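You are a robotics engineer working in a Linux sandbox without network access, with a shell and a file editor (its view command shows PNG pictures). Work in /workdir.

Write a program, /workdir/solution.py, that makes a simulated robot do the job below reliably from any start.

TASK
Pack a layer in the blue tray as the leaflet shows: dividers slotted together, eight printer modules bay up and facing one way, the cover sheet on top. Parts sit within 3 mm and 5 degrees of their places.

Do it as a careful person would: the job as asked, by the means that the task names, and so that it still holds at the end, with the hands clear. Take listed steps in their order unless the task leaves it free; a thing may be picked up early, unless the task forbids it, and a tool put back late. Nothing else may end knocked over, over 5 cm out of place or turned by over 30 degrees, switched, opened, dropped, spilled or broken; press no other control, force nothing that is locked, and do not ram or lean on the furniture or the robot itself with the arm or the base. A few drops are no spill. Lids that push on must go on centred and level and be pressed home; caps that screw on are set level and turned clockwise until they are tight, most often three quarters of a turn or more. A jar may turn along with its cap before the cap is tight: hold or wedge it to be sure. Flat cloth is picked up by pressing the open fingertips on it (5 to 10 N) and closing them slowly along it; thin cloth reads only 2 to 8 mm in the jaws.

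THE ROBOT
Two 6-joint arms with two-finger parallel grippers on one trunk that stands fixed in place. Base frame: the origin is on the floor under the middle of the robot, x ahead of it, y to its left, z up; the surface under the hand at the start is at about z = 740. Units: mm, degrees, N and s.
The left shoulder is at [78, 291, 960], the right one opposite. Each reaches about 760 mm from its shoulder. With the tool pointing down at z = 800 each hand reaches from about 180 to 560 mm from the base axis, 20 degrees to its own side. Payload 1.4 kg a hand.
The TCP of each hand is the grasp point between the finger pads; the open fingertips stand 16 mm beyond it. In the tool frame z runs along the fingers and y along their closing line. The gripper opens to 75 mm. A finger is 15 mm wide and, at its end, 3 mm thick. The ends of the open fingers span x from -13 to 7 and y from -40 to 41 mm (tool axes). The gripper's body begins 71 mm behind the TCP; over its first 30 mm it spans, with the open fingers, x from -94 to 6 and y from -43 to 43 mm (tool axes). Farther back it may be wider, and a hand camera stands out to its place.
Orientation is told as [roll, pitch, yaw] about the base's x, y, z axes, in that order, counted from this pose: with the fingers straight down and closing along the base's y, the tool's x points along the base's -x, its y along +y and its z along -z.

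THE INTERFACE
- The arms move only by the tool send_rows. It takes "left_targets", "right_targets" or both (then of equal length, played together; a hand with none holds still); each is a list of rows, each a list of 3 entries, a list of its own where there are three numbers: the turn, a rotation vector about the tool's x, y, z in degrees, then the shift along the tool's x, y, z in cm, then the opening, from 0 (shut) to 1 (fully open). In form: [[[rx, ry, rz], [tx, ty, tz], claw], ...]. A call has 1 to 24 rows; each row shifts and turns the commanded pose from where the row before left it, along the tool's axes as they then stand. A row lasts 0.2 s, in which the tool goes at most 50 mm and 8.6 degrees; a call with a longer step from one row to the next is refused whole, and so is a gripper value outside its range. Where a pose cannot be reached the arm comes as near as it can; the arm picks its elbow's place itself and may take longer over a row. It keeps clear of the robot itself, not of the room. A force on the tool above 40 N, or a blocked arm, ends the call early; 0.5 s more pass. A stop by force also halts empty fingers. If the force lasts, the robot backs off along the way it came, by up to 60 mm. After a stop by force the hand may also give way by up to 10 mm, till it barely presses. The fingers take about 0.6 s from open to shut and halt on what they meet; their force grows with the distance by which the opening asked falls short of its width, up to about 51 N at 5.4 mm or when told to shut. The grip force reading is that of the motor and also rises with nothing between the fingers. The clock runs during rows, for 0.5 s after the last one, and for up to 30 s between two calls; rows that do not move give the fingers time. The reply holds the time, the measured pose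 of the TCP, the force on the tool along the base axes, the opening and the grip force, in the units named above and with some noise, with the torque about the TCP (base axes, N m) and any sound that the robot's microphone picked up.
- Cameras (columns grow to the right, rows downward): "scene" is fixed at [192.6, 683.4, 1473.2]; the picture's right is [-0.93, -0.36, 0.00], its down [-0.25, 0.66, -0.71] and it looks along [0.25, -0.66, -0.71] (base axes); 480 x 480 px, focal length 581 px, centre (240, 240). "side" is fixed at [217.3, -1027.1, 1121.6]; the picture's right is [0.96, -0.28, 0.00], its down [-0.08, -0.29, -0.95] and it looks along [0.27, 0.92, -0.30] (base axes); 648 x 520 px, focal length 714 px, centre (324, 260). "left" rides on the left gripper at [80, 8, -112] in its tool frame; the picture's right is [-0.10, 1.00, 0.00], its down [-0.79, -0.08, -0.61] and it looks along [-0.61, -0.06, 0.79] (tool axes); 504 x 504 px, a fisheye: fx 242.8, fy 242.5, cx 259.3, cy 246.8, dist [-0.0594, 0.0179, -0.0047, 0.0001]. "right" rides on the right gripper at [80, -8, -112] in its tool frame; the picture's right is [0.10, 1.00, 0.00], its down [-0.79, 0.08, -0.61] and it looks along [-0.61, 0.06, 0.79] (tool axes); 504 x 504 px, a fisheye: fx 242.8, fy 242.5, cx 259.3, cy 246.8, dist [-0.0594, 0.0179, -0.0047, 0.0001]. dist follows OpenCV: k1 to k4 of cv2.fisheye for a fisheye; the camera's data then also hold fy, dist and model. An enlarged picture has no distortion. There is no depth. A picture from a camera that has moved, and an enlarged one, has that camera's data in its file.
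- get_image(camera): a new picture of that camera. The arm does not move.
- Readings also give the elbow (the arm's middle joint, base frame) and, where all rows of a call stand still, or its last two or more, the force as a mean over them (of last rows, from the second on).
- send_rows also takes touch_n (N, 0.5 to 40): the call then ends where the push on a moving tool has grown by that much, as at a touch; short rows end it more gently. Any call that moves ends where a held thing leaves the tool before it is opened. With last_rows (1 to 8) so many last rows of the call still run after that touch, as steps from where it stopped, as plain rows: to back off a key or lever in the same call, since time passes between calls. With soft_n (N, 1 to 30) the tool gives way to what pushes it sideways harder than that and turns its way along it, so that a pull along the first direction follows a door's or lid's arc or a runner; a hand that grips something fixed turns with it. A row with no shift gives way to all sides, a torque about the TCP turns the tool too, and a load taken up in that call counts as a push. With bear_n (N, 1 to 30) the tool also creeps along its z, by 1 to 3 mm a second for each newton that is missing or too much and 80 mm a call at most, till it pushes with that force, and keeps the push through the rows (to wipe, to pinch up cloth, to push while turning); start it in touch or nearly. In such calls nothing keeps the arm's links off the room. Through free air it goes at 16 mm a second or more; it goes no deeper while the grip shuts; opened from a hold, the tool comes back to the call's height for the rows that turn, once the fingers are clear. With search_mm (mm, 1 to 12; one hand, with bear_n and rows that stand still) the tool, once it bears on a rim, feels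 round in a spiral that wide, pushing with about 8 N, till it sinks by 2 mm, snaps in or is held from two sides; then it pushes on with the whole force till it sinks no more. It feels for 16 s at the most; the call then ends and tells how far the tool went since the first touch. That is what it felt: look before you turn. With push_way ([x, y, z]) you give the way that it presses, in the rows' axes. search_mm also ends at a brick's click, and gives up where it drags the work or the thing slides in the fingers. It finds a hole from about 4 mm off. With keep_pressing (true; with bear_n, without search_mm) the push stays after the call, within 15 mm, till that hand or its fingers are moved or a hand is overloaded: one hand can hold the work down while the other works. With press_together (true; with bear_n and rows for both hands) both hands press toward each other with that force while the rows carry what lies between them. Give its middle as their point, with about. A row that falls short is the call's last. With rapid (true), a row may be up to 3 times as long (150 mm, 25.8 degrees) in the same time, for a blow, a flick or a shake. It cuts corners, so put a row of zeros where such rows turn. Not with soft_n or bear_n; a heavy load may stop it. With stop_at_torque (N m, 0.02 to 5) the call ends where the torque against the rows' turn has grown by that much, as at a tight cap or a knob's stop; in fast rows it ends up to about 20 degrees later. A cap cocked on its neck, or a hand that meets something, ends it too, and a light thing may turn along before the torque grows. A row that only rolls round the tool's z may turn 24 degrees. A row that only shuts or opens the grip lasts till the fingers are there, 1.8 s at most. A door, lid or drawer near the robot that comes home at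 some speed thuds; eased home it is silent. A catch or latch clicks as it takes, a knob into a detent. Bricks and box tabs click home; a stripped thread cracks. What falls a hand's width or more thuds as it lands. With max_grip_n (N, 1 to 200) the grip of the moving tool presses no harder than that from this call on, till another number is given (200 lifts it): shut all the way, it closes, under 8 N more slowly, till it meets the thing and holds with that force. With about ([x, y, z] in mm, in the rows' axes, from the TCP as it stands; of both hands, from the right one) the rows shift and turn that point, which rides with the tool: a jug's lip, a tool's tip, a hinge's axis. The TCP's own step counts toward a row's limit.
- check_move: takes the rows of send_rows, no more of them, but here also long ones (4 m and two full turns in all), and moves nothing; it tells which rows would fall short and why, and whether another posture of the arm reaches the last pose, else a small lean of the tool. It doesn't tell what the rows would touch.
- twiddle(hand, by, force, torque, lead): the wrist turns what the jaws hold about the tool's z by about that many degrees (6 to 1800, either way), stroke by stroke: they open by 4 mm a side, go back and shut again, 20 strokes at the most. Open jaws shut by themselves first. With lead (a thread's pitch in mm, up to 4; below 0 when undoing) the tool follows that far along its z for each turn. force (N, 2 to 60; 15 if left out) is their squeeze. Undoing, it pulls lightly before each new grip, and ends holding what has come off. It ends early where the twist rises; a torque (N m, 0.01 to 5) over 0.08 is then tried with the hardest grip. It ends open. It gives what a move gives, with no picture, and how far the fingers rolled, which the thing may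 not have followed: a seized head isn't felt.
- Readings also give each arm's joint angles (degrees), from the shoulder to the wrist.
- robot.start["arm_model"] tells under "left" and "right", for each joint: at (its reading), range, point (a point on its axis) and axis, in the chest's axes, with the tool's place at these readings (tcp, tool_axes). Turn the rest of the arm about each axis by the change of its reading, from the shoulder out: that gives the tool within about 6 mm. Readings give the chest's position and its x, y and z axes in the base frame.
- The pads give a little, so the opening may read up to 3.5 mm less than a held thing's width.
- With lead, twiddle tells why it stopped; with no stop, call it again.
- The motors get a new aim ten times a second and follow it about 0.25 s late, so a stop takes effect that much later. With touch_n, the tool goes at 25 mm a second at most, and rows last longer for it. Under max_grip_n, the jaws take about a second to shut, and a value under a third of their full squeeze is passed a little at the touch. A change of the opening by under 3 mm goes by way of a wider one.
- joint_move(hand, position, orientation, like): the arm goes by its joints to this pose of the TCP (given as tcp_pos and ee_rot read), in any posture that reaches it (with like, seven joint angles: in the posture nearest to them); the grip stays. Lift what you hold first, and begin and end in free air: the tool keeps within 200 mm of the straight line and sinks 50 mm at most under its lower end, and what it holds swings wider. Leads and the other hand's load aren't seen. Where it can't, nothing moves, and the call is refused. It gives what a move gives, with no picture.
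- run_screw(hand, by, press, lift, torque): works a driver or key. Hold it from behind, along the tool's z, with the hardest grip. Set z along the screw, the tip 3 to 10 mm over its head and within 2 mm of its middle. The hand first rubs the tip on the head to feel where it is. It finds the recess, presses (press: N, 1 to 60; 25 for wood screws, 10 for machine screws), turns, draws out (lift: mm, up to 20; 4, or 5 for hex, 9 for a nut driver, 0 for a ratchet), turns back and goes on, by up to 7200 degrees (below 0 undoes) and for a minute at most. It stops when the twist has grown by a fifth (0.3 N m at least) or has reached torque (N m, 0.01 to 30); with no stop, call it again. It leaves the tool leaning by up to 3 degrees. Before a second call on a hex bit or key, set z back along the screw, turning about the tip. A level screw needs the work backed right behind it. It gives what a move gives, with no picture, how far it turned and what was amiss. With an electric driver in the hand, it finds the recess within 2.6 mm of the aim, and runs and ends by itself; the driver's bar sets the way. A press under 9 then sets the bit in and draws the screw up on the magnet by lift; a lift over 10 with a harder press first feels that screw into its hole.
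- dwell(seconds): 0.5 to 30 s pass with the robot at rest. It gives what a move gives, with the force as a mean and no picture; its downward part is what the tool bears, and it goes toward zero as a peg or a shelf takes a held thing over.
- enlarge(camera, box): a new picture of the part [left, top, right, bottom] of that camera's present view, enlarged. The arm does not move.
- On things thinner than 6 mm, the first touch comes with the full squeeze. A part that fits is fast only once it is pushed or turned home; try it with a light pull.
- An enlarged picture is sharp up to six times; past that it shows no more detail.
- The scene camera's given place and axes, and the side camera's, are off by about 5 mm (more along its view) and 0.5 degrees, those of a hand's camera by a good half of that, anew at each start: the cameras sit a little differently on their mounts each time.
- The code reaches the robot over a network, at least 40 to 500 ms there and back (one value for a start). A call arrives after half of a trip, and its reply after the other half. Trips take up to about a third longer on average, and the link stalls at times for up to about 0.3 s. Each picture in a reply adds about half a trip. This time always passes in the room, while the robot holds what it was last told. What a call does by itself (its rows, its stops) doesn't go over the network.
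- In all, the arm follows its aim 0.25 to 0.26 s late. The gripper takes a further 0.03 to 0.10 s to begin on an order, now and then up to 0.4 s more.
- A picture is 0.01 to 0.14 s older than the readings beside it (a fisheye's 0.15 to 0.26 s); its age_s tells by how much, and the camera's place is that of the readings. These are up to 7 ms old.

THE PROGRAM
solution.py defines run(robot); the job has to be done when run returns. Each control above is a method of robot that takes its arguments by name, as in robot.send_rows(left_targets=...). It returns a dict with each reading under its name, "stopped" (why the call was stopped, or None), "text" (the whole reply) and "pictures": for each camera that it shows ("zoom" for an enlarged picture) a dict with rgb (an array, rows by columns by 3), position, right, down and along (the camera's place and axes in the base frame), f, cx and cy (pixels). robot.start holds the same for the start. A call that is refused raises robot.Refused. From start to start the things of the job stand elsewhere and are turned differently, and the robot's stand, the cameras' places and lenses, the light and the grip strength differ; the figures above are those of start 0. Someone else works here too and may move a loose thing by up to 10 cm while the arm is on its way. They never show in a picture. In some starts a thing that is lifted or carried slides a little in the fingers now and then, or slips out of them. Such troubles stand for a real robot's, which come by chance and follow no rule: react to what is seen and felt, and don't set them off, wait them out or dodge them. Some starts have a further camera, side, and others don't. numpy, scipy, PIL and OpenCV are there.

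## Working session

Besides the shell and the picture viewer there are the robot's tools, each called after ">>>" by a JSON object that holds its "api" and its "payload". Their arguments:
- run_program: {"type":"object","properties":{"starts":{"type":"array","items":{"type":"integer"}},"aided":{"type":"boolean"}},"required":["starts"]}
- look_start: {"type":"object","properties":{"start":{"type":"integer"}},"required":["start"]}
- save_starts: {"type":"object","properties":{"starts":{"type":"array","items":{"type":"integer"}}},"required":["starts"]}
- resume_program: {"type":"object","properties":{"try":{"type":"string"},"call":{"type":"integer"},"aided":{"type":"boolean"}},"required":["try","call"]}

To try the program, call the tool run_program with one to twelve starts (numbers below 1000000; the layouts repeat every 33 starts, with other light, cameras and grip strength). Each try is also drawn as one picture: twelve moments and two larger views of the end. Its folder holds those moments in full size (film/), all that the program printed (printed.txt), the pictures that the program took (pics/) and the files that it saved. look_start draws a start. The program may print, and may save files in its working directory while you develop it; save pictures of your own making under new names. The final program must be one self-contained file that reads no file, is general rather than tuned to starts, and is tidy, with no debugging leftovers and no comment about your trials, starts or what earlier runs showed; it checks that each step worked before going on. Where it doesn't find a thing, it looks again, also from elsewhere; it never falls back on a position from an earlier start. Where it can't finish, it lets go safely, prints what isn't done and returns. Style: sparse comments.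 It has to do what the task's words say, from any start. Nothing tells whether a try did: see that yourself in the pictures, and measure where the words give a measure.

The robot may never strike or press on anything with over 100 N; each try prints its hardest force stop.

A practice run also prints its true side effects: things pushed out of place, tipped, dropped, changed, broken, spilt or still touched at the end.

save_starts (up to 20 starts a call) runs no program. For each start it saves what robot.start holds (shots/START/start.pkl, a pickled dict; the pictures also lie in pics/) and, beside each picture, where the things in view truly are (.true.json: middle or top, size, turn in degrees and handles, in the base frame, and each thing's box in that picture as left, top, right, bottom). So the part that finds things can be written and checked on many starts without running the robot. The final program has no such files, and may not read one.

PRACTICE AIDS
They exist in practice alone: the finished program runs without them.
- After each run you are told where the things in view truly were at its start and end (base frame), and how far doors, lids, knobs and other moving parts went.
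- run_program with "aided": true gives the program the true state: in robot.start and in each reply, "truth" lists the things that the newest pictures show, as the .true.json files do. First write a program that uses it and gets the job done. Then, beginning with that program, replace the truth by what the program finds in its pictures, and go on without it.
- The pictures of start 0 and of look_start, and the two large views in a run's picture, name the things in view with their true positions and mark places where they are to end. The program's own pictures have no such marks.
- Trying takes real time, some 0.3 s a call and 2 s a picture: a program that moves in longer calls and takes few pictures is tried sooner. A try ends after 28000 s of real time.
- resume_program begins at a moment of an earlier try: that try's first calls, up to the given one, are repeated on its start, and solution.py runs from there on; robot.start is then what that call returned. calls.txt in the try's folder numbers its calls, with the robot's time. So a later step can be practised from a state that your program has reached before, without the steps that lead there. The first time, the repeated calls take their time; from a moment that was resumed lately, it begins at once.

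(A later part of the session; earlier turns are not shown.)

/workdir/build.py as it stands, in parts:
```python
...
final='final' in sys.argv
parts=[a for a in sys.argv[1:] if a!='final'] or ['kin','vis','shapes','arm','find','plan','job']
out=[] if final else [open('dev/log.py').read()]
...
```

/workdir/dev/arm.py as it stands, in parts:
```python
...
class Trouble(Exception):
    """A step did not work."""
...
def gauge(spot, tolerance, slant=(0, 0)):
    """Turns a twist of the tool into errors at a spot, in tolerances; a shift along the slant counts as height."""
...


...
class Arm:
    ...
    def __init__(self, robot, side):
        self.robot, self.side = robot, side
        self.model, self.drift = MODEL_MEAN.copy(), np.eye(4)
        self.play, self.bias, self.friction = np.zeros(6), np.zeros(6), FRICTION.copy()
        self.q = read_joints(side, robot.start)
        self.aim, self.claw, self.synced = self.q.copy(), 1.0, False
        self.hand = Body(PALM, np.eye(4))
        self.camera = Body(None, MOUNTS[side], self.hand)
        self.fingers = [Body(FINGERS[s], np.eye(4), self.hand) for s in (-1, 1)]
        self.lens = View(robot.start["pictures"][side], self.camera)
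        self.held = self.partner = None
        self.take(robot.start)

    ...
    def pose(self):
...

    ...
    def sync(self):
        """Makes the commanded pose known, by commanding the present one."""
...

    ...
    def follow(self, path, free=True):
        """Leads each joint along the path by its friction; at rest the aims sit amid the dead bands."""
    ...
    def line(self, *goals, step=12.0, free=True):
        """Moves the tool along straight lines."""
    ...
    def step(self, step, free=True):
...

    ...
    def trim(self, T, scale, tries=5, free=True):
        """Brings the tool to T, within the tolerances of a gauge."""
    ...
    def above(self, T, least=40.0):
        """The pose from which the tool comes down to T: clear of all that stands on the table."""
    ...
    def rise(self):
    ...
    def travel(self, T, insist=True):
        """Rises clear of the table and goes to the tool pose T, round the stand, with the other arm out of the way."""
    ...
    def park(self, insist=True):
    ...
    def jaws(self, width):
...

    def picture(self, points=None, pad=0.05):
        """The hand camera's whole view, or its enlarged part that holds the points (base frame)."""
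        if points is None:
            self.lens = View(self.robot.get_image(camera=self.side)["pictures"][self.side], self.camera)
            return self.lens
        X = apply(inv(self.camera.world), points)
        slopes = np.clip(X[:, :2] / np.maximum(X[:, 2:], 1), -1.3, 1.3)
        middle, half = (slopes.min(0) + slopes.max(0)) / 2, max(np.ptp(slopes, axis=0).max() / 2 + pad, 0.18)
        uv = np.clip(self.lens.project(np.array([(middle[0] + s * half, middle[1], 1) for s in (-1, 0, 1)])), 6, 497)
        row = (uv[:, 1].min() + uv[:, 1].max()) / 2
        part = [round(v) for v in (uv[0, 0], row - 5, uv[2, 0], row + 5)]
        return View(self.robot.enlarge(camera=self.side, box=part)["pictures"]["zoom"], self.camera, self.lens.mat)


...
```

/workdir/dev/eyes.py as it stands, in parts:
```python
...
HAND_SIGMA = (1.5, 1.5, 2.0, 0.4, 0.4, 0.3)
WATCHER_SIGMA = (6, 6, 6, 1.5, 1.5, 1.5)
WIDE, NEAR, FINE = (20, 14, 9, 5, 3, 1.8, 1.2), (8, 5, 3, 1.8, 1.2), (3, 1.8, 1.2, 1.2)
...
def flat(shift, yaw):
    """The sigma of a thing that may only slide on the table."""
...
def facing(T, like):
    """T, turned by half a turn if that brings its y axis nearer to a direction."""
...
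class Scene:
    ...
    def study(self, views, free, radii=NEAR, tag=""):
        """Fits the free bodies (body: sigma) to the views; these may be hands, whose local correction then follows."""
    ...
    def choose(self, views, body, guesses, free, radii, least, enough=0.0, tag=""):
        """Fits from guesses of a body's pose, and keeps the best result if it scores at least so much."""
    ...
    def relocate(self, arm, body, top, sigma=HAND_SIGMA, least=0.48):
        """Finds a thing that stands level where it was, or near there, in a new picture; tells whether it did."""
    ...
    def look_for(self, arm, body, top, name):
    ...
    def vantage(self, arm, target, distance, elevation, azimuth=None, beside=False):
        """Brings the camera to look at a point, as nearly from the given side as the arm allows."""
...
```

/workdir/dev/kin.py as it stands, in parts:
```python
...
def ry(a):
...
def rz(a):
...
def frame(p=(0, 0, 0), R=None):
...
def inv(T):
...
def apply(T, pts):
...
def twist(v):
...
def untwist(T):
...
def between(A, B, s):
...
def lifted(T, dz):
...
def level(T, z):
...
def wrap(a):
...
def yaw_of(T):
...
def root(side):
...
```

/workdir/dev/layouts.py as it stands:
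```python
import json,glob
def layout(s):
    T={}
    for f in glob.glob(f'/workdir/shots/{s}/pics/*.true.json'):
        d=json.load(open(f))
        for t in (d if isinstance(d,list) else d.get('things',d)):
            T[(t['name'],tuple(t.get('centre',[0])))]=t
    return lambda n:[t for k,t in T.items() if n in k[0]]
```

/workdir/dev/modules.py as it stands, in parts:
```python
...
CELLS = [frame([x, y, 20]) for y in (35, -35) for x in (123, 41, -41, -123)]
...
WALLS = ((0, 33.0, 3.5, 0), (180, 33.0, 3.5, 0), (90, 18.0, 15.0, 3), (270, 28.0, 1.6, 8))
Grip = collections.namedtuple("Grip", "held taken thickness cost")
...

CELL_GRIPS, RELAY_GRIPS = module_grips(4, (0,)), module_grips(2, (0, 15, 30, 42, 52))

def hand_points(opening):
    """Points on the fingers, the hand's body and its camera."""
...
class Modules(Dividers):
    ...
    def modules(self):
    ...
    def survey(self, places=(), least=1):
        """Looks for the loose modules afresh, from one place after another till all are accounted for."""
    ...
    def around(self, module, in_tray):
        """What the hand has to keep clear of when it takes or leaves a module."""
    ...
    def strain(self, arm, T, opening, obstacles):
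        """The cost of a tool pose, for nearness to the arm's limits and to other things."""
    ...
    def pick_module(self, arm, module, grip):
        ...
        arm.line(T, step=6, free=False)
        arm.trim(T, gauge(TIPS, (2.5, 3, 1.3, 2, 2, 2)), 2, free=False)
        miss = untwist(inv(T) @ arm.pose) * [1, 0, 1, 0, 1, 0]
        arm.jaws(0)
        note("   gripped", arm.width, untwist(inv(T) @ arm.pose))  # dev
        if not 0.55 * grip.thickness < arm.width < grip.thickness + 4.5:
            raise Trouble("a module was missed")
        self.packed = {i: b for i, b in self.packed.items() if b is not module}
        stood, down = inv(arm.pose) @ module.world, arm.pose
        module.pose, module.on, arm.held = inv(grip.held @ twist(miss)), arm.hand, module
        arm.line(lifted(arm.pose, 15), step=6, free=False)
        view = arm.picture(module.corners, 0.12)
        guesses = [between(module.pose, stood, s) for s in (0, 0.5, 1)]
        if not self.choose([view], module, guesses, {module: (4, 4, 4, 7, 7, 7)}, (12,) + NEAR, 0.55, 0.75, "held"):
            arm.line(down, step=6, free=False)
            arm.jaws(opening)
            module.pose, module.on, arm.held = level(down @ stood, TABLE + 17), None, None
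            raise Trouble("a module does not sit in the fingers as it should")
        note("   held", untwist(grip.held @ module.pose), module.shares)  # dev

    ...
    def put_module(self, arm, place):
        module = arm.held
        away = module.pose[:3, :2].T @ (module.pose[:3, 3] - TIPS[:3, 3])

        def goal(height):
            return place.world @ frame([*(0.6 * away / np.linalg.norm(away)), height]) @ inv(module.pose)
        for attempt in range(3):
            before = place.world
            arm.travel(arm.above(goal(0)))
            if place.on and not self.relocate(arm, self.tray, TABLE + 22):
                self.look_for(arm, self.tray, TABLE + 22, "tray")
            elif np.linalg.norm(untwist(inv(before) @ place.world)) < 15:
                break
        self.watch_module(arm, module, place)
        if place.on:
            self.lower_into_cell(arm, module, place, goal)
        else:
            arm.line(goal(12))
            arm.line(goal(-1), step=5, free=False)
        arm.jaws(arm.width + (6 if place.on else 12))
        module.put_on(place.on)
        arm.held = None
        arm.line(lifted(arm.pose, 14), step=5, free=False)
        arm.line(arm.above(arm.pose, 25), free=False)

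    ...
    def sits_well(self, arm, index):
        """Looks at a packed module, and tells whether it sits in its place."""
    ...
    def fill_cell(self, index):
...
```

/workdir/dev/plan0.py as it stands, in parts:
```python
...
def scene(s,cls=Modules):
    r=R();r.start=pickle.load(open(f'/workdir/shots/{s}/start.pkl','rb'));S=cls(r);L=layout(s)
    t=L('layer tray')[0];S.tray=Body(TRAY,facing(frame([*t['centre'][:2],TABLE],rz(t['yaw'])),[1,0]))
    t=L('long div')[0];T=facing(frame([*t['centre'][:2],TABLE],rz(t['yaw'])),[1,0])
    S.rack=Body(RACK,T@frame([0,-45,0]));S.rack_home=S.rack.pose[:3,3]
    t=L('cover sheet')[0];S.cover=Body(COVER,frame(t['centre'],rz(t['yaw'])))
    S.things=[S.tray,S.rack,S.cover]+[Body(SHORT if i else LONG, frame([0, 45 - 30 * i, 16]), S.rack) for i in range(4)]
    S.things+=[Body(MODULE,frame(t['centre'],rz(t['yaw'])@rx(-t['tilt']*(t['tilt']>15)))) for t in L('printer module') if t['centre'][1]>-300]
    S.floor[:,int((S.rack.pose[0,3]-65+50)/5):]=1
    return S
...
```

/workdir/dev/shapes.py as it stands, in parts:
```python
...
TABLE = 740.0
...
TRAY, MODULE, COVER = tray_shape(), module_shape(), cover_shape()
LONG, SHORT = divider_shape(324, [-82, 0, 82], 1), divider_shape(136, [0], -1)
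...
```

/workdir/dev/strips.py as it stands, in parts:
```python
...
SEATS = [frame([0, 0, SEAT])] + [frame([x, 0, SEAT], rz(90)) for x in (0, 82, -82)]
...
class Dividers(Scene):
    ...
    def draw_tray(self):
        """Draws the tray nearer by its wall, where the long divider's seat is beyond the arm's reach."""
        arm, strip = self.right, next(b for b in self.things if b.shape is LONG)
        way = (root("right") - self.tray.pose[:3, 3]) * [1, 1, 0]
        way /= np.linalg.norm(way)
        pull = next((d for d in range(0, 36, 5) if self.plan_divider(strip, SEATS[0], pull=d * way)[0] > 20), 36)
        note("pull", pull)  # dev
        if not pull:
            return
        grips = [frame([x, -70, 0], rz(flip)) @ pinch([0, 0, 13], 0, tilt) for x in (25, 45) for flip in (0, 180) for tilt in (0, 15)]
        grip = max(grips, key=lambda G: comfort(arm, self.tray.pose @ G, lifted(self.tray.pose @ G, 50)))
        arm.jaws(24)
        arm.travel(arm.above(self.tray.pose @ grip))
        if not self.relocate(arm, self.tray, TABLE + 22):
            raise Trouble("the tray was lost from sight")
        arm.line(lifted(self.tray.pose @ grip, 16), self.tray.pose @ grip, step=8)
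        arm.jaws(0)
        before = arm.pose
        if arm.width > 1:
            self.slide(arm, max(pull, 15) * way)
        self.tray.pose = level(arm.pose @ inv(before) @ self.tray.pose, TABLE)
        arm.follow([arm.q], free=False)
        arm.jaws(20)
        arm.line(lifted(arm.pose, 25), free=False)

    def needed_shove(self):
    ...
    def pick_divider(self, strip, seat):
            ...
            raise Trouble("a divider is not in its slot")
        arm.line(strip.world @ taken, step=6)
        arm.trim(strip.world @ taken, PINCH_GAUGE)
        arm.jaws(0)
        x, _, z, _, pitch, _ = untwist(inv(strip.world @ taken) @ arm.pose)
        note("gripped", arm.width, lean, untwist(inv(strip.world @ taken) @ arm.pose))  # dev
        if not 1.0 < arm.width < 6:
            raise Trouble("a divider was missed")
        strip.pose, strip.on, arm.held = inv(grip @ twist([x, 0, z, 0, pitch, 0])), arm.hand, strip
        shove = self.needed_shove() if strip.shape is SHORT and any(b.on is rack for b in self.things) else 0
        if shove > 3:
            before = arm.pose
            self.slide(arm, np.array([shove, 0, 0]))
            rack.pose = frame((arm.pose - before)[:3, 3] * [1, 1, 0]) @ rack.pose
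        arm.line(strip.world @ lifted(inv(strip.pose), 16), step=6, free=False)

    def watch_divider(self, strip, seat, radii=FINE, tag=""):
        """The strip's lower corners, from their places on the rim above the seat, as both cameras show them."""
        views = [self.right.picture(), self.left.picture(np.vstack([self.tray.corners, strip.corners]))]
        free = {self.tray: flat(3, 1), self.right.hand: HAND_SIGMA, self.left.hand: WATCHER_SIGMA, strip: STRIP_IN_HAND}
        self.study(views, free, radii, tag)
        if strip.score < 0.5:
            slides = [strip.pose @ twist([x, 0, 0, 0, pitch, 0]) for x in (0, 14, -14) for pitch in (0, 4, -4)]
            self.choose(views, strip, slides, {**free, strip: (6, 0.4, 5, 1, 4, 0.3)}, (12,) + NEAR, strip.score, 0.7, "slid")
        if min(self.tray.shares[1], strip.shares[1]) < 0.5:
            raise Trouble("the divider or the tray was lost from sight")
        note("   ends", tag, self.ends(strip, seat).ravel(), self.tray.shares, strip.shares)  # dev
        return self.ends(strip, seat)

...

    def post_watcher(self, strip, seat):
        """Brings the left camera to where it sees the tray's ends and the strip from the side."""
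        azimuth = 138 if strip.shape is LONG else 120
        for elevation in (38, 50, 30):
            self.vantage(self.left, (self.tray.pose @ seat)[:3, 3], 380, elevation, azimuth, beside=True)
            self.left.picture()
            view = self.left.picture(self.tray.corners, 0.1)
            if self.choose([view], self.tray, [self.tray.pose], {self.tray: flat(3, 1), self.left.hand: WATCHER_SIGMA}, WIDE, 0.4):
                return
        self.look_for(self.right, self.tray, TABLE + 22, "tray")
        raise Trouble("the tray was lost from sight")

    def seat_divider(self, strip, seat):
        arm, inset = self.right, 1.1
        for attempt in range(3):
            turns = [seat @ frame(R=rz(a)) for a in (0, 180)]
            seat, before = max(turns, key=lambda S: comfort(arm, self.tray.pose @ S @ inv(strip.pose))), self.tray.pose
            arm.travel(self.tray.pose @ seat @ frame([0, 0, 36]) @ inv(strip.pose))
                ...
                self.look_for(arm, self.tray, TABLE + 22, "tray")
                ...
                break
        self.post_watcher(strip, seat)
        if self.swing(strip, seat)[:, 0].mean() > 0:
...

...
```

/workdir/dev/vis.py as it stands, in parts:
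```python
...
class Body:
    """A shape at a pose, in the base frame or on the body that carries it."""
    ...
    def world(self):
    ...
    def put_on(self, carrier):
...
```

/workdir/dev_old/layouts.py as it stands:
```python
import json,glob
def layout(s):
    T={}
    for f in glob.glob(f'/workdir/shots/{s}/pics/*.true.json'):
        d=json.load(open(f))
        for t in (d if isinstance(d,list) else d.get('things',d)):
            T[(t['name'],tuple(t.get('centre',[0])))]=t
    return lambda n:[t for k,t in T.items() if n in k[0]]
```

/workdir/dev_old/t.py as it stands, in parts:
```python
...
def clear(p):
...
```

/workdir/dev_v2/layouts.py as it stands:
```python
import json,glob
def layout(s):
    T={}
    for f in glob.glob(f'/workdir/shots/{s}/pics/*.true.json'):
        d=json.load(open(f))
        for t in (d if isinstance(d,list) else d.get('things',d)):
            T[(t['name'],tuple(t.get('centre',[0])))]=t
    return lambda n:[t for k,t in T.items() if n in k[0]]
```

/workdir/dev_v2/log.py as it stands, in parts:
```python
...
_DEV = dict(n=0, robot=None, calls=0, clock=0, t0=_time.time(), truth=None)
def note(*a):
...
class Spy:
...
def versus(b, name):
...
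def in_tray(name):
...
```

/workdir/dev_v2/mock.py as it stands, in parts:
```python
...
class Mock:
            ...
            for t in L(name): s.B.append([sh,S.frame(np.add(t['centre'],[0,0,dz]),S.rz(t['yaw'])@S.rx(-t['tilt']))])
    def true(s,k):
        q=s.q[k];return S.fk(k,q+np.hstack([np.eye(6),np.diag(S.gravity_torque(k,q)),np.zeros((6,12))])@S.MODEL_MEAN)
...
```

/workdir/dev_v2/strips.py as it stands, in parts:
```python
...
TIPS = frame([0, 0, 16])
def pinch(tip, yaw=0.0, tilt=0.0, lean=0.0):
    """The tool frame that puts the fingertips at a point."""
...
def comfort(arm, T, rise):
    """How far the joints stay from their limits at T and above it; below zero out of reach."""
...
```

```bash
cd /workdir; cat > dev/job.py <<'E'
from modules import *  # dev

COVER_SEAT, COVER_TOP = frame([0, 0, 37]), TABLE + 38
COVER_IN_HAND = (1.0, 1.0, 1.5, 2, 2, 1)


def cover_grips():
    """Pinches of the bridge between the holes, or else of the strip between a hole and a long edge."""
    spots = [(0, 0, 90, 24, 0)] + [(x, y, 0, 64, 12) for x in (-24, 24) for y in (-44, 44)]
    grips = []
    for (x, y, yaw, width, cost), flip, tilt in itertools.product(spots, (0, 180), range(0, 36, 5)):
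        tool = frame([x, y, 0], rz(yaw + flip)) @ pinch([0.11 * tilt - 2, 0, -2.8 - 0.075 * tilt], 0, tilt)
        grips.append(Grip(tool, tool, width, cost + 0.3 * abs(tilt - 20)))
    return grips


class Job(Modules):
    """The whole job: each step is tried again, after a new look, when it runs into trouble."""

    def __init__(self, robot):
        super().__init__(robot)
        self.cover = None

    def find_cover(self):
        self.things = [b for b in self.things if b is not self.cover]
        self.cover = Body(COVER, frame([*(self.tray.pose[:2, 3] - [60, 305]), COVER_TOP - 1.5]))
        self.look_for(self.right, self.cover, COVER_TOP, "cover")
        self.things.append(self.cover)
        note("cover", versus(self.cover, "cover sheet"))  # dev

    def cover_seat(self, held):
        """The half turn of the cover on the tray that the arm does best, and its comfort there."""
        seats = [COVER_SEAT @ frame(R=rz(a)) for a in (0, 180)]
        ends = [self.tray.pose @ seat @ held for seat in seats]
        rooms = [comfort(self.right, T, self.right.above(T)) for T in ends]
        return seats[int(np.argmax(rooms))], max(rooms)

    def plan_cover(self):
        arm, best = self.right, (np.inf, None)
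        for grip in cover_grips():
            T = self.cover.world @ grip.taken
            room = min(comfort(arm, T, arm.above(T)), self.cover_seat(grip.held)[1])
            cost = grip.cost + 2 * max(12 - room, 0)
            if room > 3.5 and cost < best[0]:
                best = cost, grip
        if best[1] is None:
            raise Trouble("the cover is out of reach")
        return best[1]

    def pick_cover(self):
        arm, cover = self.right, self.cover
        cover.put_on(None)
        for attempt in range(4):
            grip, before = self.plan_cover(), cover.pose
            arm.jaws(grip.thickness + 21)
            arm.travel(arm.above(cover.pose @ grip.taken, 55))
            if not self.relocate(arm, cover, cover.pose[2, 3] + 1.5):
                self.look_for(arm, cover, cover.pose[2, 3] + 1.5, "cover")
            elif np.linalg.norm(untwist(inv(before) @ cover.pose)) < 12:
                break
        else:
            raise Trouble("the cover does not stay in view")
        arm.line(lifted(cover.pose @ grip.taken, 14))
        self.study([arm.picture()], {cover: flat(2, 0.7), arm.hand: HAND_SIGMA}, NEAR, "holes")
        T = cover.pose @ grip.taken
        arm.trim(lifted(T, 12), gauge(TIPS, (2, 2, 3, 1.5, 2, 1.5)), 3)
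        arm.line(T, step=5, free=False)
        arm.trim(T, gauge(TIPS, (2, 2.5, 0.9, 1.2, 2, 1.5)), 3, free=False)
        arm.jaws(0)
        note("   gripped", arm.width, untwist(inv(T) @ arm.pose), cover.shares, versus(cover, "cover sheet"))  # dev
        if abs(arm.width - grip.thickness) > 7:
            raise Trouble("the cover was missed")
        arm.grasp(cover, inv(arm.pose) @ cover.pose)
        arm.line(lifted(arm.pose, 15), step=5, free=False)
        if not self.choose([arm.picture()], cover, [cover.pose], {cover: (3, 3, 2, 3, 3, 3)}, NEAR, 0.55, tag="held"):
            arm.line(arm.taken_at, step=5, free=False)
            arm.release(grip.thickness + 16)
            raise Trouble("the cover does not sit in the fingers as it should")

    def watch_cover(self, seat, sigma=COVER_IN_HAND):
        """The cover's twist from its seat, as both cameras show it."""
        free = {self.tray: flat(3, 1), self.right.hand: HAND_SIGMA, self.left.hand: WATCHER_SIGMA, self.cover: sigma}
        self.study(self.both_views(self.cover), free, NEAR, "cover")
        note("   cover", untwist(inv(self.tray.pose @ seat) @ self.cover.world), self.cover.shares, self.tray.shares, in_tray("cover sheet"))  # dev
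        if min(self.cover.score, self.tray.score) < 0.4:
            raise Trouble("the cover or the tray was lost from sight")
        return untwist(inv(self.tray.pose @ seat) @ self.cover.world)

    def put_cover(self):
        arm, cover = self.right, self.cover
        seat = self.cover_seat(inv(cover.pose))[0]

        def goal(height):
            return self.tray.pose @ seat @ frame([0, 0, height]) @ inv(cover.pose)
        if abs(wrap(yaw_of(cover.world) - yaw_of(self.tray.pose @ seat))) > 30:
            arm.line(lifted(arm.pose, 35), free=False)
            middle = between(cover.world, self.tray.pose @ seat @ frame([0, 0, 50]), 0.5)
            middle[0, 3] = np.clip(middle[0, 3], 370, self.tray.pose[0, 3] - 20)
            arm.travel(middle @ inv(cover.pose))
        arm.travel(goal(45))
        self.post_watcher(self.tray.pose @ seat, 138)
        self.watch_cover(seat)
        arm.line(goal(9), step=8)
        self.watch_cover(seat)
        for attempt in range(3):
            arm.trim(goal(6), gauge(cover.pose, (0.7, 0.7, 2, 1, 0.6, 0.4)), 4)
            arm.line(goal(-1), step=3, free=False)
            miss = self.watch_cover(seat)
            if np.linalg.norm(miss[:2]) < 1.3 + 0.3 * attempt and abs(miss[5]) < 1:
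                break
            if attempt < 2:
                arm.line(goal(7), step=4, free=False)
        arm.release(arm.width + 14, self.tray)
        arm.line(lifted(arm.pose, 15), step=5, free=False)
        arm.line(arm.above(arm.pose, 30), free=False)
        return seat

    def place_cover(self):
        if self.right.held is None:
            self.left.park(False)
            self.pick_cover()
        miss = self.watch_cover(self.put_cover(), (3, 3, 1, 1, 1, 2))
        if np.linalg.norm(miss[:2]) > 2.2 or abs(miss[2]) > 3 or np.linalg.norm(miss[3:]) > 2:
            raise Trouble("the cover does not sit in its place")

    def check_cells(self):
        """Looks at every packed module once more, and puts right those that were disturbed."""
        arm = self.right
        for attempt in range(3):
            wrong = []
            for x in (82, -82):
                self.vantage(arm, apply(self.tray.pose, [x, 0, 20]), 230, 70)
                if not self.relocate(arm, self.tray, TABLE + 22):
                    self.look_for(arm, self.tray, TABLE + 22, "tray")
                wrong += [i for i, cell in enumerate(CELLS) if cell[0, 3] * x > 0 and not (i in self.packed and self.sits_well(arm, i))]
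            if not wrong:
                return
            for index in wrong:
                self.fill_cell(index)

    def recover(self):
        """Frees the arms after a trouble, and looks for what has left the fingers."""
        for arm in self.arms:
            if not arm.synced:
                arm.sync()
            lost = arm.held if arm.width < 0.7 else None
            if lost:
                arm.release(20)
                self.things.remove(lost)
            elif arm.held is None and arm.claw == 0:
                arm.jaws(arm.width + 12)
            arm.rise()
            if lost and lost.shape is MODULE:
                self.survey([lost.pose[:2, 3]])

    def persist(self, step, *args):
        for attempt in range(5):
            try:
                if attempt:
                    self.recover()
                return step(*args)
            except (Trouble, self.robot.Refused) as trouble:
                reason = str(trouble)
                note("TROUBLE", step.__name__, args, reason)  # dev
                print("[" + reason[:60] + "]", end=" ")  # dev
        raise Trouble(reason)

    def withdraw(self):
        """Puts back whatever is held where it was taken, and brings the arms clear."""
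        for arm in self.arms:
            if arm.held:
                arm.travel(arm.above(arm.taken_at))
                arm.line(arm.taken_at, step=6, free=False)
                arm.release(arm.width + 14)
            arm.rise()
        for arm in self.arms:
            arm.park(False)


def run(robot):
    robot = Spy(robot)  # dev
    job = Job(robot)
    steps = [("finding the tray", job.calibrate_arms), ("finding the modules", job.survey, (), 3),
             ("finding the cover", job.find_cover), ("finding the dividers", job.find_rack), ("reaching the tray", job.draw_tray)]
    steps += [(f"divider {i + 1}", job.place_divider, i) for i in range(len(SEATS))]
    steps += [(f"module {i + 1}", job.fill_cell, i) for i in range(len(CELLS))]
    steps += [("checking the modules", job.check_cells), ("the cover", job.place_cover)]
    for i, (name, *step) in enumerate(steps):
        note("STEP", name)  # dev
        try:
            job.persist(*step)
        except Trouble as trouble:
            print(f"Not done ({trouble}):", ", ".join(name for name, *_ in steps[i:]))
            if i > 4 and dev_go_on(job): continue  # dev
            break
    try:
        job.persist(job.withdraw)
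    except Trouble as trouble:
        print(f"The arms could not be brought clear ({trouble}).")
    print("t", round(_DEV["clock"]), "\nD", in_tray("divider"), "\nM", in_tray("printer"), "\nC", in_tray("cover sheet"))  # dev
E
cat >> dev/log.py <<'E'
def dev_go_on(job):
    try: job.persist(job.withdraw); return True
    except Trouble: return False
E
python - <<'E'
import re
def sub(f,a,b,n=1):
    s=open(f).read();assert s.count(a)>=1,(f,a);open(f,'w').write(s.replace(a,b) if n==0 else s.replace(a,b,n))
sub('dev/arm.py','''        self.held = self.partner = None
''','''        self.held = self.taken_at = self.partner = None
''')
sub('dev/arm.py','''    def picture(self, points''','''    def grasp(self, body, pose):
        """Notes that a body now rides in the fingers at a pose."""
        body.pose, body.on = pose, self.hand
        self.held, self.taken_at = body, self.pose

    def release(self, width, onto=None):
        self.follow([self.q], free=False)
        self.held.put_on(onto)
        self.held = None
        self.jaws(width)

    def picture(self, points''')
sub('dev/strips.py','''        strip.pose, strip.on, arm.held = inv(grip @ twist([x, 0, z, 0, pitch, 0])), arm.hand, strip
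''','''        arm.grasp(strip, inv(grip @ twist([x, 0, z, 0, pitch, 0])))
''')
sub('dev/strips.py','''        views = [self.right.picture(), self.left.picture(np.vstack([self.tray.corners, strip.corners]))]
''','''        views = self.both_views(strip)
''')
sub('dev/strips.py','''    def watch_divider(''','''    def both_views(self, body):
        return [self.right.picture(), self.left.picture(np.vstack([self.tray.corners, body.corners]))]

    def watch_divider(''')
sub('dev/strips.py','''    def post_watcher(self, strip, seat):
        """Brings the left camera to where it sees the tray's ends and the strip from the side."""
        azimuth = 138 if strip.shape is LONG else 120
        for elevation in (38, 50, 30):
            self.vantage(self.left, (self.tray.pose @ seat)[:3, 3], 380''','''    def post_watcher(self, place, azimuth):
        """Brings the left camera to where it sees the tray's ends and a place in it from the side."""
        for elevation in (38, 50, 30):
            self.vantage(self.left, place[:3, 3], 380''')
sub('dev/strips.py','''        self.look_for(self.right, self.tray, TABLE + 22, "tray")
        raise Trouble("the tray was lost from sight")''','''        self.look_for(self.left, self.tray, TABLE + 22, "tray")
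        raise Trouble("the tray was lost from sight")''')
sub('dev/strips.py','''        self.post_watcher(strip, seat)''','''        self.post_watcher(self.tray.pose @ seat, 138 if strip.shape is LONG else 120)''')
sub('dev/strips.py','''        arm.follow([arm.q], free=False)
        arm.jaws(16)
        strip.pose, strip.on, arm.held = seat, self.tray, None
''','''        arm.release(16, self.tray)
        strip.pose = seat
''')
sub('dev/modules.py','''        stood, down = inv(arm.pose) @ module.world, arm.pose
        module.pose, module.on, arm.held = inv(grip.held @ twist(miss)), arm.hand, module
''','''        stood = inv(arm.pose) @ module.world
        arm.grasp(module, inv(grip.held @ twist(miss)))
''')
sub('dev/modules.py','''            arm.line(down, step=6, free=False)
            arm.jaws(opening)
            module.pose, module.on, arm.held = level(down @ stood, TABLE + 17), None, None
''','''            arm.line(arm.taken_at, step=6, free=False)
            arm.release(opening)
            module.pose = level(arm.taken_at @ stood, TABLE + 17)
''')
sub('dev/modules.py','''        arm.jaws(arm.width + (6 if place.on else 12))
        module.put_on(place.on)
        arm.held = None
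''','''        arm.release(arm.width + (6 if place.on else 12), place.on)
''')
sub('dev/modules.py','(0, 15, 30, 42, 52)','(0, 15, 30, 42, 52, 60)')
sub('build.py',"['kin','vis','shapes','arm','find','plan','job']","['kin','vis','shapes','arm','find','eyes','strips','modules','job']")
sub('dev/mock.py',"    def true(s,k):","""        t=L('long div')[0];s.B.append([S.RACK,S.facing(S.frame([*t['centre'][:2],740],S.rz(t['yaw'])),[1,0])@S.frame([0,-45,0])])
    def true(s,k):""")
E
rm dev/x2.py; python build.py; (timeout 550 python dev/mock.py 0 > /tmp/mock0.txt 2>&1 &) ; timeout 500 python dev/plan0.py 15 1 4 5 6 7 8 9 11 12 13 14 16 18 19 20; cat /tmp/mock0.txt; tail -5 runs/mock_start0/log.txt
```

```text
15 pull 5 25/0 37/0 37/0 36/0 rCp2 rCp2 rCp2 rCp4 rCp3 lrp2 rCp0 lrp28^15 rCp0 FAIL no module can be brought to its cell [array([753.,  37.])] 13s
1 pull 0 37/0 38/0 41/0 34/0 rCp0 rCp3 lCp2 lCp1 lCp4 lCp12 lCl8 lrh15 lCp0 9s
4 pull 0 38/0 39/0 41/0 37/0 rCp2 lCp4 lCp1 lCp0 rCp8 lCl10 lCl11 lrp18^30 lCp0 9s
5 pull 0 36/0 39/0 39/0 37/0 rCp2 rCl15 lCp23 lCp4 lrp0 rCp0 lrp1 rCp0 lCl16 lCl13 15s
6 pull 5 26/0 37/0 36/0 36/0 rCp2 rCp2 rCp3 rCl19 rCh11 lrp0 rCp0 rrp8 rCp0 lrp34^30 rCp0 17s
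7 pull 0 35/0 37/0 39/0 33/0 rCl9 rCp16 lCp5 lCp15 lrp0 rCp0 lCl18 lCp11 lrp10 rCp3 14s
8 pull 0 41/0 42/0 42/0 40/0 rCp0 rCp1 rCp4 lCp2 rCp8 rCh12 lCp6 lrp11^15 rCp0 9s
9 pull 0 35/0 38/0 39/0 36/0 rCp1 rCp1 rCl11 lCp6 rCp21 lrp0 rCp0 lrp2 rCp0 lrp12 rCp1 19s
11 pull 0 41/0 42/0 41/0 37/0 rCp0 rCp0 rCp2 rCh4 rCp7 lrp0 rCp0 rrp10 rCp0 lrp12 rCp0 20s
12 pull 0 38/0 40/0 40/0 37/0 rCp0 rCp0 rCp1 rCp3 rCp6 lrp0 rCp0 lrp2 rCp0 lrp25^15 rCp1 19s
13 pull 0 39/0 40/0 42/0 38/0 rCp2 lCp12 lCp4 lCp2 lCl22 lrp0 rCp0 lrl18^15 rCp0 lrp31^42 lCp0 20s
14 pull 0 41/0 42/0 shove 6 42/0 23/-13 rCp0 lCp1 lCp0 lCp0 lCp3 lCp0 lrh5 rCp2 lrh6 rCp2 15s
16 pull 0 40/0 42/0 42/0 40/0 rCp0 rCp0 rCp2 rCp3 rCp1 rCp3 lCp16 lCp2 9s
18 pull 0 39/0 40/0 42/0 35/0 rCp1 rCp3 lCp3 lCp3 lCp12 lCl16 lCp7 lCl13 6s
19 pull 0 39/0 41/0 40/0 41/0 rCp1 rCh6 rCh5 rCh6 lrp0 rCp0 lrp5 rCp0 rCl14 lrp42^42 rCp0 23s
20 pull 0 39/0 40/0 42/0 37/0 rCp0 rCp3 lCp2 lCp1 lrp0 rCp0 lCp25 lCl19 lCh23 13s
/workdir/solution.py:1493: RuntimeWarning: overflow encountered in multiply
  self.headroom = cv2.distanceTransform(1 - tall, cv2.DIST_L2, 3) * FLOOR_CELL
      PALM [0. 0. 0.]/0 moved [-0.1   0.1   0.07 -0.01  0.   -0.02] sd [1.16 1.83 0.95 0.18 0.11 0.24] 
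      LONG [0.96 1.   1.  ]/498 moved [-0.02 -0.01  0.01  0.03  0.03 -0.  ] sd [0.29 0.11 0.32 0.24 0.14 0.06]
[184 168]    ends over [-0.17  2.98  8.7  -0.36  2.34 19.88] [0.99 0.99 0.99] [0.96 1.   1.  ]
[184 168]    steer 1.1 [ 0.1  -0.46] [  2.76 -10.1   -3.51  -0.51   0.1    0.36]
[185 169]       nudge [ 0.09  1.59 -1.48  0.    0.    0.  ] did [ 0.22  1.63 -1.48  0.    0.    0.  ] miss [  2.76 -10.1   -3.51  -0.51   0.1    0.36] -> [ 0.14 -0.09  0.18 -0.57 -0.   -0.07]
```

```bash
cd /workdir; (timeout 2400 python dev/mock.py 0 > /tmp/mock0.txt 2>&1 &) ; cat > dev/t.py <<'E'
import sys;sys.path.insert(0,'/workdir/dev')
from plan0 import *
far=[]
for s in range(33):
    S=scene(s)
    for b in S.loose:
        d=np.linalg.norm((b.world[:3,3]-root('left'))[:2]);d2=np.linalg.norm((b.world[:3,3]-root('right'))[:2])
        if min(d,d2)>640: far.append((round(min(d,d2)),s,b,S))
for d,s,b,S in sorted(far,key=lambda f:-f[0])[:9]:
    obs=S.around(b,False);res=[]
    for wall,heading,tilt,lean,sh in itertools.product(WALLS,(1,-1),(-40,-28,-15,0,15,30,44),(0,15,30,42,52,60),(0,-12,12)):
        angle,distance,thickness,cost=wall
        along=-9.5*math.cos(math.radians(angle))-heading*(4.3-0.215*tilt)+sh
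        tip=frame(R=rz(angle))@frame([distance,along,2-2*(thickness!=3.5)])
        T=b.world@tip@frame([0,0,-lean/14],ry(lean))@pinch([0,0,0],90*heading,tilt)
        for arm in S.arms:
            c=S.strain(arm,T,thickness+20,obs)
            if c<np.inf: res.append((round(c+0.5*lean+cost+0.1*abs(tilt-10)),arm.side[0],angle,heading,tilt,lean,sh))
    print(s,d,b.world[:2,3],round(yaw_of(b.world)),len(res),sorted(res)[:5])
E
python dev/t.py
```

```text
27 748 [758.  32.] -51 4 [(40, 'l', 180, -1, 30, 42, 12), (45, 'l', 180, -1, 30, 42, 0), (51, 'l', 180, 1, -15, 42, -12), (57, 'l', 180, 1, 0, 52, 0)]
15 741 [753.  37.] 55 0 []
19 740 [759.  57.] 127 3 [(40, 'l', 0, -1, 44, 42, 12), (41, 'l', 0, -1, 44, 42, 0), (44, 'l', 0, -1, 30, 42, 12)]
30 718 [766. 171.] -36 17 [(33, 'l', 180, -1, 44, 30, 0), (33, 'l', 180, -1, 44, 30, 12), (34, 'l', 180, -1, 15, 42, 12), (34, 'l', 180, -1, 30, 30, 12), (34, 'l', 180, -1, 30, 42, 12)]
6 714 [744.  95.] 11 21 [(30, 'l', 180, 1, 44, 30, -12), (31, 'l', 180, 1, 44, 30, 0), (34, 'l', 180, -1, -28, 30, -12), (35, 'l', 180, 1, 30, 42, -12), (36, 'l', 180, 1, 15, 42, -12)]
17 713 [744.  99.] 168 20 [(31, 'l', 0, -1, 0, 42, -12), (31, 'l', 0, -1, 0, 42, 0), (32, 'l', 0, -1, 0, 42, 12), (32, 'l', 0, 1, 15, 42, -12), (32, 'l', 0, 1, 15, 42, 0)]
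13 711 [758. 164.] 175 23 [(31, 'l', 0, -1, 0, 42, -12), (31, 'l', 0, -1, 0, 42, 0), (31, 'l', 0, -1, 0, 42, 12), (32, 'l', 0, -1, 15, 42, -12), (32, 'l', 0, 1, 0, 42, -12)]
10 708 [768. 282.] -1 20 [(31, 'l', 180, -1, 0, 42, -12), (31, 'l', 180, -1, 0, 42, 0), (31, 'l', 180, -1, 0, 42, 12), (31, 'l', 180, 1, 0, 42, -12), (32, 'l', 180, -1, 15, 42, -12)]
3 697 [746. 178.] -120 28 [(14, 'l', 0, 1, 44, 15, -12), (17, 'l', 0, 1, 44, 0, -12), (18, 'l', 0, 1, 44, 15, 0), (28, 'l', 0, 1, 44, 30, -12), (28, 'l', 0, 1, 44, 30, 0)]
```

```bash
cd /workdir; cat > dev/t.py <<'E'
import sys;sys.path.insert(0,'/workdir/dev')
from plan0 import *
S=scene(15);b=max(S.loose,key=lambda b:b.world[0,3]);print(b.world)
obs=S.around(b,False);res=[]
for wall,heading,tilt,lean,sh,h,yaw in itertools.product(WALLS,(1,-1),(-50,-40,-28,-15,0,15,30,44,55),(0,15,30,42,52,60),(0,-15,15),(2,6),(0,)):
    angle,distance,thickness,cost=wall
    along=-9.5*math.cos(math.radians(angle))-heading*(4.3-0.215*tilt)+sh
    tip=frame(R=rz(angle))@frame([distance,along,h-2*(thickness!=3.5)])
    T=b.world@tip@frame([0,0,-lean/14],rz(yaw)@ry(lean))@pinch([0,0,0],90*heading,tilt)
    for arm in S.arms[:1]:
        low=apply(T,hand_points(thickness+20))[:,2].min()-TABLE
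        c=comfort(arm,T);c2=comfort(arm,arm.above(T))
        if c>0 and low>-6: res.append((round(low,1),round(c,1),round(c2,1),angle,heading,tilt,lean,sh,h))
for r in sorted(res)[::-1][:25]: print(r)
E
python dev/t.py; cat /tmp/mock0.txt; grep STEP runs/mock_start0/log.txt | tail -1
```

```text
[[  0.57  -0.82   0.   753.  ]
 [  0.82   0.57   0.    37.  ]
 [  0.     0.     1.   756.  ]
 [  0.     0.     0.     1.  ]]
(np.float64(0.1), np.float64(10.7), np.float64(15.7), 90, 1, 0, 52, 15, 6)
(np.float64(0.1), np.float64(9.7), np.float64(15.0), 90, 1, 0, 52, 0, 6)
(np.float64(0.1), np.float64(8.4), np.float64(14.1), 90, 1, 0, 52, -15, 6)
(np.float64(-0.7), np.float64(9.9), np.float64(15.4), 90, -1, 15, 52, 15, 6)
(np.float64(-0.7), np.float64(8.6), np.float64(14.5), 90, -1, 15, 52, 0, 6)
(np.float64(-0.7), np.float64(7.4), np.float64(12.6), 90, 1, 15, 52, 15, 6)
(np.float64(-0.7), np.float64(6.9), np.float64(13.6), 90, -1, 15, 52, -15, 6)
(np.float64(-0.7), np.float64(5.2), np.float64(11.3), 90, 1, 15, 52, 0, 6)
(np.float64(-1.0), np.float64(9.1), np.float64(15.1), 90, 1, -15, 52, 15, 6)
(np.float64(-1.0), np.float64(8.3), np.float64(14.7), 90, 1, -15, 52, 0, 6)
(np.float64(-1.0), np.float64(7.4), np.float64(14.2), 90, 1, -15, 52, -15, 6)
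(np.float64(-1.4), np.float64(11.5), np.float64(16.4), 90, -1, 30, 52, 15, 6)
(np.float64(-1.4), np.float64(10.7), np.float64(15.9), 90, -1, 30, 52, 0, 6)
(np.float64(-1.4), np.float64(9.7), np.float64(15.4), 90, -1, 30, 52, -15, 6)
(np.float64(-2.0), np.float64(14.3), np.float64(19.6), 90, 1, 0, 60, 15, 6)
(np.float64(-2.0), np.float64(13.5), np.float64(19.0), 90, 1, 0, 60, 0, 6)
(np.float64(-2.0), np.float64(12.7), np.float64(18.3), 90, 1, 0, 60, -15, 6)
(np.float64(-2.0), np.float64(9.2), np.float64(14.5), 90, -1, 44, 52, 15, 6)
(np.float64(-2.0), np.float64(8.6), np.float64(14.2), 90, -1, 44, 52, 0, 6)
(np.float64(-2.0), np.float64(8.4), np.float64(15.4), 90, -1, 0, 60, 15, 6)
(np.float64(-2.0), np.float64(7.8), np.float64(13.9), 90, -1, 44, 52, -15, 6)
(np.float64(-2.0), np.float64(6.3), np.float64(14.3), 90, -1, 0, 60, 0, 6)
(np.float64(-2.0), np.float64(2.7), np.float64(13.0), 90, -1, 0, 60, -15, 6)
(np.float64(-2.7), np.float64(13.6), np.float64(19.3), 90, -1, 15, 60, 15, 6)
(np.float64(-2.7), np.float64(12.7), np.float64(18.6), 90, -1, 15, 60, 0, 6)
L0 L0 L0 L0 L0 L0 L0 L0 [a divider does not go in] L0 L0 Traceback (most recent call last):
  File "/workdir/dev/mock.py", line 56, in <module>
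    d='/workdir/runs/mock_start'+sys.argv[1];os.system(f'rm -rf {d};mkdir -p {d}');os.chdir(d);m=Mock(int(sys.argv[1]));S.run(m);print('time',m.t)
                                                                                                                        ~~~~~^^^
  File "/workdir/solution.py", line 1927, in run
    job.persist(*step)
    ~~~~~~~~~~~^^^^^^^
  File "/workdir/solution.py", line 1897, in persist
    return step(*args)
  File "/workdir/solution.py", line 1417, in place_divider
    seat = self.seat_divider(strip, SEATS[index])
  File "/workdir/solution.py", line 1395, in seat_divider
    if not self.enter_near(strip, seat, inset):
           ~~~~~~~~~~~~~~~^^^^^^^^^^^^^^^^^^^^
  File "/workdir/solution.py", line 1347, in enter_near
    self.watch_divider(strip, seat, tag="steer")
    ~~~~~~~~~~~~~~~~~~^^^^^^^^^^^^^^^^^^^^^^^^^^
  File "/workdir/solution.py", line 1298, in watch_divider
    self.study(views, free, radii, tag)
    ~~~~~~~~~~^^^^^^^^^^^^^^^^^^^^^^^^^
  File "/workdir/solution.py", line 1047, in study
    n = keep(tag, views, bodies, before, {b: np.array(s, float) for b, s in free.items()}, measured, radii, q=[a.q for a in self.arms], width=[a.width for a in self.arms])  # dev
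  File "/workdir/solution.py", line 20, in keep
    os.makedirs('looks', exist_ok=True); _DEV['n'] += 1
    ~~~~~~~~~~~^^^^^^^^^^^^^^^^^^^^^^^^
  File "<frozen os>", line 228, in makedirs
FileNotFoundError: [Errno 2] No such file or directory: 'looks'
[0 0] STEP finding the tray
```

```bash
cd /workdir; sleep 420; cat /tmp/mock0.txt | tail -5 | cut -c1-300; grep -v '^      [A-Z]' runs/mock_start0/log.txt | grep -v 'look ' | tail -40 | cut -c1-220
```

```text
  File "/workdir/solution.py", line 20, in keep
    os.makedirs('looks', exist_ok=True); _DEV['n'] += 1
    ~~~~~~~~~~~^^^^^^^^^^^^^^^^^^^^^^^^
  File "<frozen os>", line 228, in makedirs
FileNotFoundError: [Errno 2] No such file or directory: 'looks'
[379 339]    ends steer [ 3.21 -1.35  2.39  3.   -1.13 14.2 ] [0.98 0.99 0.99] [0.96 1.   1.  ]
[379 339]    steer 1.1 [ 0.1  -0.47] [-2.2   0.35  0.36 -1.3   0.44 -0.79]
[380 340]       nudge [-0.15  0.    0.    0.   -0.18  0.  ] did [-0.31  0.    0.    0.   -0.32  0.  ] miss [-2.2   0.35  0.36 -1.3   0.44 -0.79] -> [-0.2   0.09  0.15 -1.29  0.04 -0.03]
[381 342]       nudge [ 0.    0.    0.    0.   -0.05  0.  ] did [0. 0. 0. 0. 0. 0.] miss [-0.21  0.09  0.15 -1.29  0.03 -0.05] -> [-0.21  0.09  0.15 -1.29  0.03 -0.05]
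[382 343]       nudge [ 0.    0.    0.    0.   -0.05  0.  ] did [0. 0. 0. 0. 0. 0.] miss [-0.21  0.09  0.15 -1.29  0.03 -0.05] -> [-0.21  0.09  0.15 -1.29  0.03 -0.05]
[383 345]       nudge [ 0.    0.    0.    0.   -0.05  0.  ] did [ 0.    0.    0.    0.   -0.01  0.  ] miss [-0.21  0.09  0.15 -1.29  0.03 -0.05] -> [-0.18  0.09  0.14 -1.29  0.01 -0.05]
[384 346]       nudge [ 0.    0.    0.    0.   -0.05  0.  ] did [ 0.    0.    0.    0.   -0.08  0.  ] miss [-0.18  0.09  0.14 -1.29  0.01 -0.05] -> [ 0.18  0.04  0.02 -1.28 -0.22 -0.04]
[386 346]    ends steer [-0.47 -1.41  3.37 -0.61 -2.88 12.89] [0.99 0.99 0.99] [0.96 1.   1.  ]
[386 346]    steer 1.1 [ 0.1  -0.47] [ 2.5  -0.28 -0.26 -1.28 -0.79  0.82]
[387 347]       nudge [0.15 0.   0.   0.   0.24 0.  ] did [0.31 0.   0.   0.   0.52 0.  ] miss [ 2.5  -0.28 -0.26 -1.28 -0.79  0.82] -> [-0.41  0.11  0.24 -1.3   0.21  0.03]
[388 349]       nudge [ 0.    0.    0.    0.   -0.09  0.  ] did [ 0.    0.    0.    0.   -0.44  0.  ] miss [-0.41  0.09  0.25 -1.3   0.22  0.08] -> [ 0.78 -0.09 -0.15 -1.28 -0.55  0.11]
[389 350]       nudge [0.   0.   0.   0.   0.16 0.  ] did [-0.    0.    0.    0.    0.42  0.  ] miss [ 0.77 -0.06 -0.14 -1.28 -0.56  0.08] -> [-0.33  0.1   0.22 -1.3   0.17  0.04]
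[390 352]       nudge [ 0.    0.    0.    0.   -0.08  0.  ] did [ 0.    0.    0.    0.   -0.34  0.  ] miss [-0.33  0.08  0.22 -1.3   0.17  0.08] -> [ 0.42 -0.03 -0.03 -1.29 -0.32  0.1 ]
[391 353]       nudge [0.   0.   0.   0.   0.09 0.  ] did [-0.    0.    0.    0.    0.31  0.  ] miss [ 0.42 -0.02 -0.03 -1.29 -0.32  0.08] -> [-0.18  0.07  0.17 -1.3   0.07  0.06]
[393 353]    ends steer [ 3.44 -1.26  2.25  3.21 -1.11 14.38] [0.98 0.99 0.99] [0.96 1.   1.  ]
[396 356]    ends dip [ 2.49  3.07 -7.16  2.32  3.53  3.45] [0.98 0.99 0.99] [0.96 1.   1.  ]
[397 358] TROUBLE place_divider (0,) a divider does not go in
[400 361] vantage left 460 38 138
[405 363]    ends over [-0.72 -0.25 18.86 -0.72 -0.94 17.4 ] [0.99 1.   0.99] [0.96 1.   0.99]
[405 363]    steer 1.1 [ 0.1  -0.43] [  5.4  -11.19  -9.87   0.05  -6.8    0.63]
[408 364]    ends steer [ 1.04 -1.38  2.26  0.8  -1.26 14.7 ] [0.99 0.99 0.99] [0.96 1.   0.99]
[408 364]    steer 1.1 [ 0.1  -0.47] [ 0.49  0.45  0.46 -0.02  0.79 -0.11]
[411 368]    ends dip [ 0.09  3.04 -7.03 -0.1   3.15  3.92] [0.98 0.99 0.98] [0.96 1.   0.99]
[414 369]    ends over [ 0.02  3.25  7.53 -0.16  3.35 18.34] [0.98 0.99 0.98] [0.96 1.   0.99]
[414 369]    steer 1.1 [ 0.1  -0.46] [ 2.4  -9.7  -2.77 -0.51 -0.11 -0.31]
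[415 371]       nudge [ 0.    1.37 -1.43  0.    0.1   0.  ] did [ 0.    1.39 -1.43  0.    0.02  0.  ] miss [ 2.4  -9.7  -2.77 -0.51 -0.11 -0.31] -> [ 0.53 -0.11  0.04 -0.5  -0.03 -0.32]
[417 371]    ends steer [ 1.05 -1.28  2.92  0.87 -1.22 13.86] [0.99 0.99 0.99] [0.96 1.   0.99]
[417 371]    steer 1.1 [ 0.1  -0.47] [ 0.55 -0.13  0.05 -0.51 -0.03 -0.27]
[420 374]    ends dip [-0.    3.49 -6.89 -0.13  3.47  2.28] [0.98 0.99 0.98] [0.96 1.   0.99]
[423 376]    ends over [ 0.07  3.17  7.32 -0.07  3.36 16.76] [0.97 0.99 0.98] [0.96 1.   0.99]
[423 376]    steer 1.1 [ 0.1  -0.46] [ 2.31 -9.51 -2.58 -1.06 -0.85 -0.6 ]
[424 377]       nudge [ 0.    0.46  0.   -1.39  0.1  -0.13] did [ 0.    0.47  0.   -1.46  0.15 -0.23] miss [ 2.31 -9.51 -2.58 -1.06 -0.85 -0.6 ] -> [-0.21 -0.18  0.08 -0.72  0.19  0.13]
[426 377]    ends steer [ 1.73 -1.34  2.77  1.52 -2.27 14.17] [0.98 0.99 0.98] [0.96 1.   0.99]
[426 377]    steer 1.1 [ 0.1  -0.47] [-0.31  0.05  0.13 -0.73  0.23  0.52]
[429 380]    ends dip [ 0.69  3.34 -6.95  0.54  2.32  2.68] [0.99 0.99 0.99] [0.96 1.   0.99]
[432 382]    ends over [ 0.66  3.34  7.5   0.51  2.52 17.28] [0.97 0.99 0.99] [0.96 1.   0.99]
[432 382]    steer 1.1 [ 0.1  -0.46] [ 1.6  -9.91 -2.68 -1.26 -0.65  0.23]
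[433 384]       nudge [ 0.    0.51  0.   -1.37  0.    0.  ] did [-0.    0.52  0.   -1.43 -0.    0.  ] miss [ 1.6  -9.91 -2.68 -1.26 -0.65  0.23] -> [-0.2  -0.19 -0.03 -0.93 -0.11  0.2 ]
[435 384]    ends steer [ 1.7  -1.54  3.    1.53 -2.4  13.72] [0.99 0.99 0.99] [0.96 1.   0.99]
[435 384]    steer 1.1 [ 0.1  -0.47] [-0.25  0.18 -0.02 -0.92 -0.14  0.38]
```

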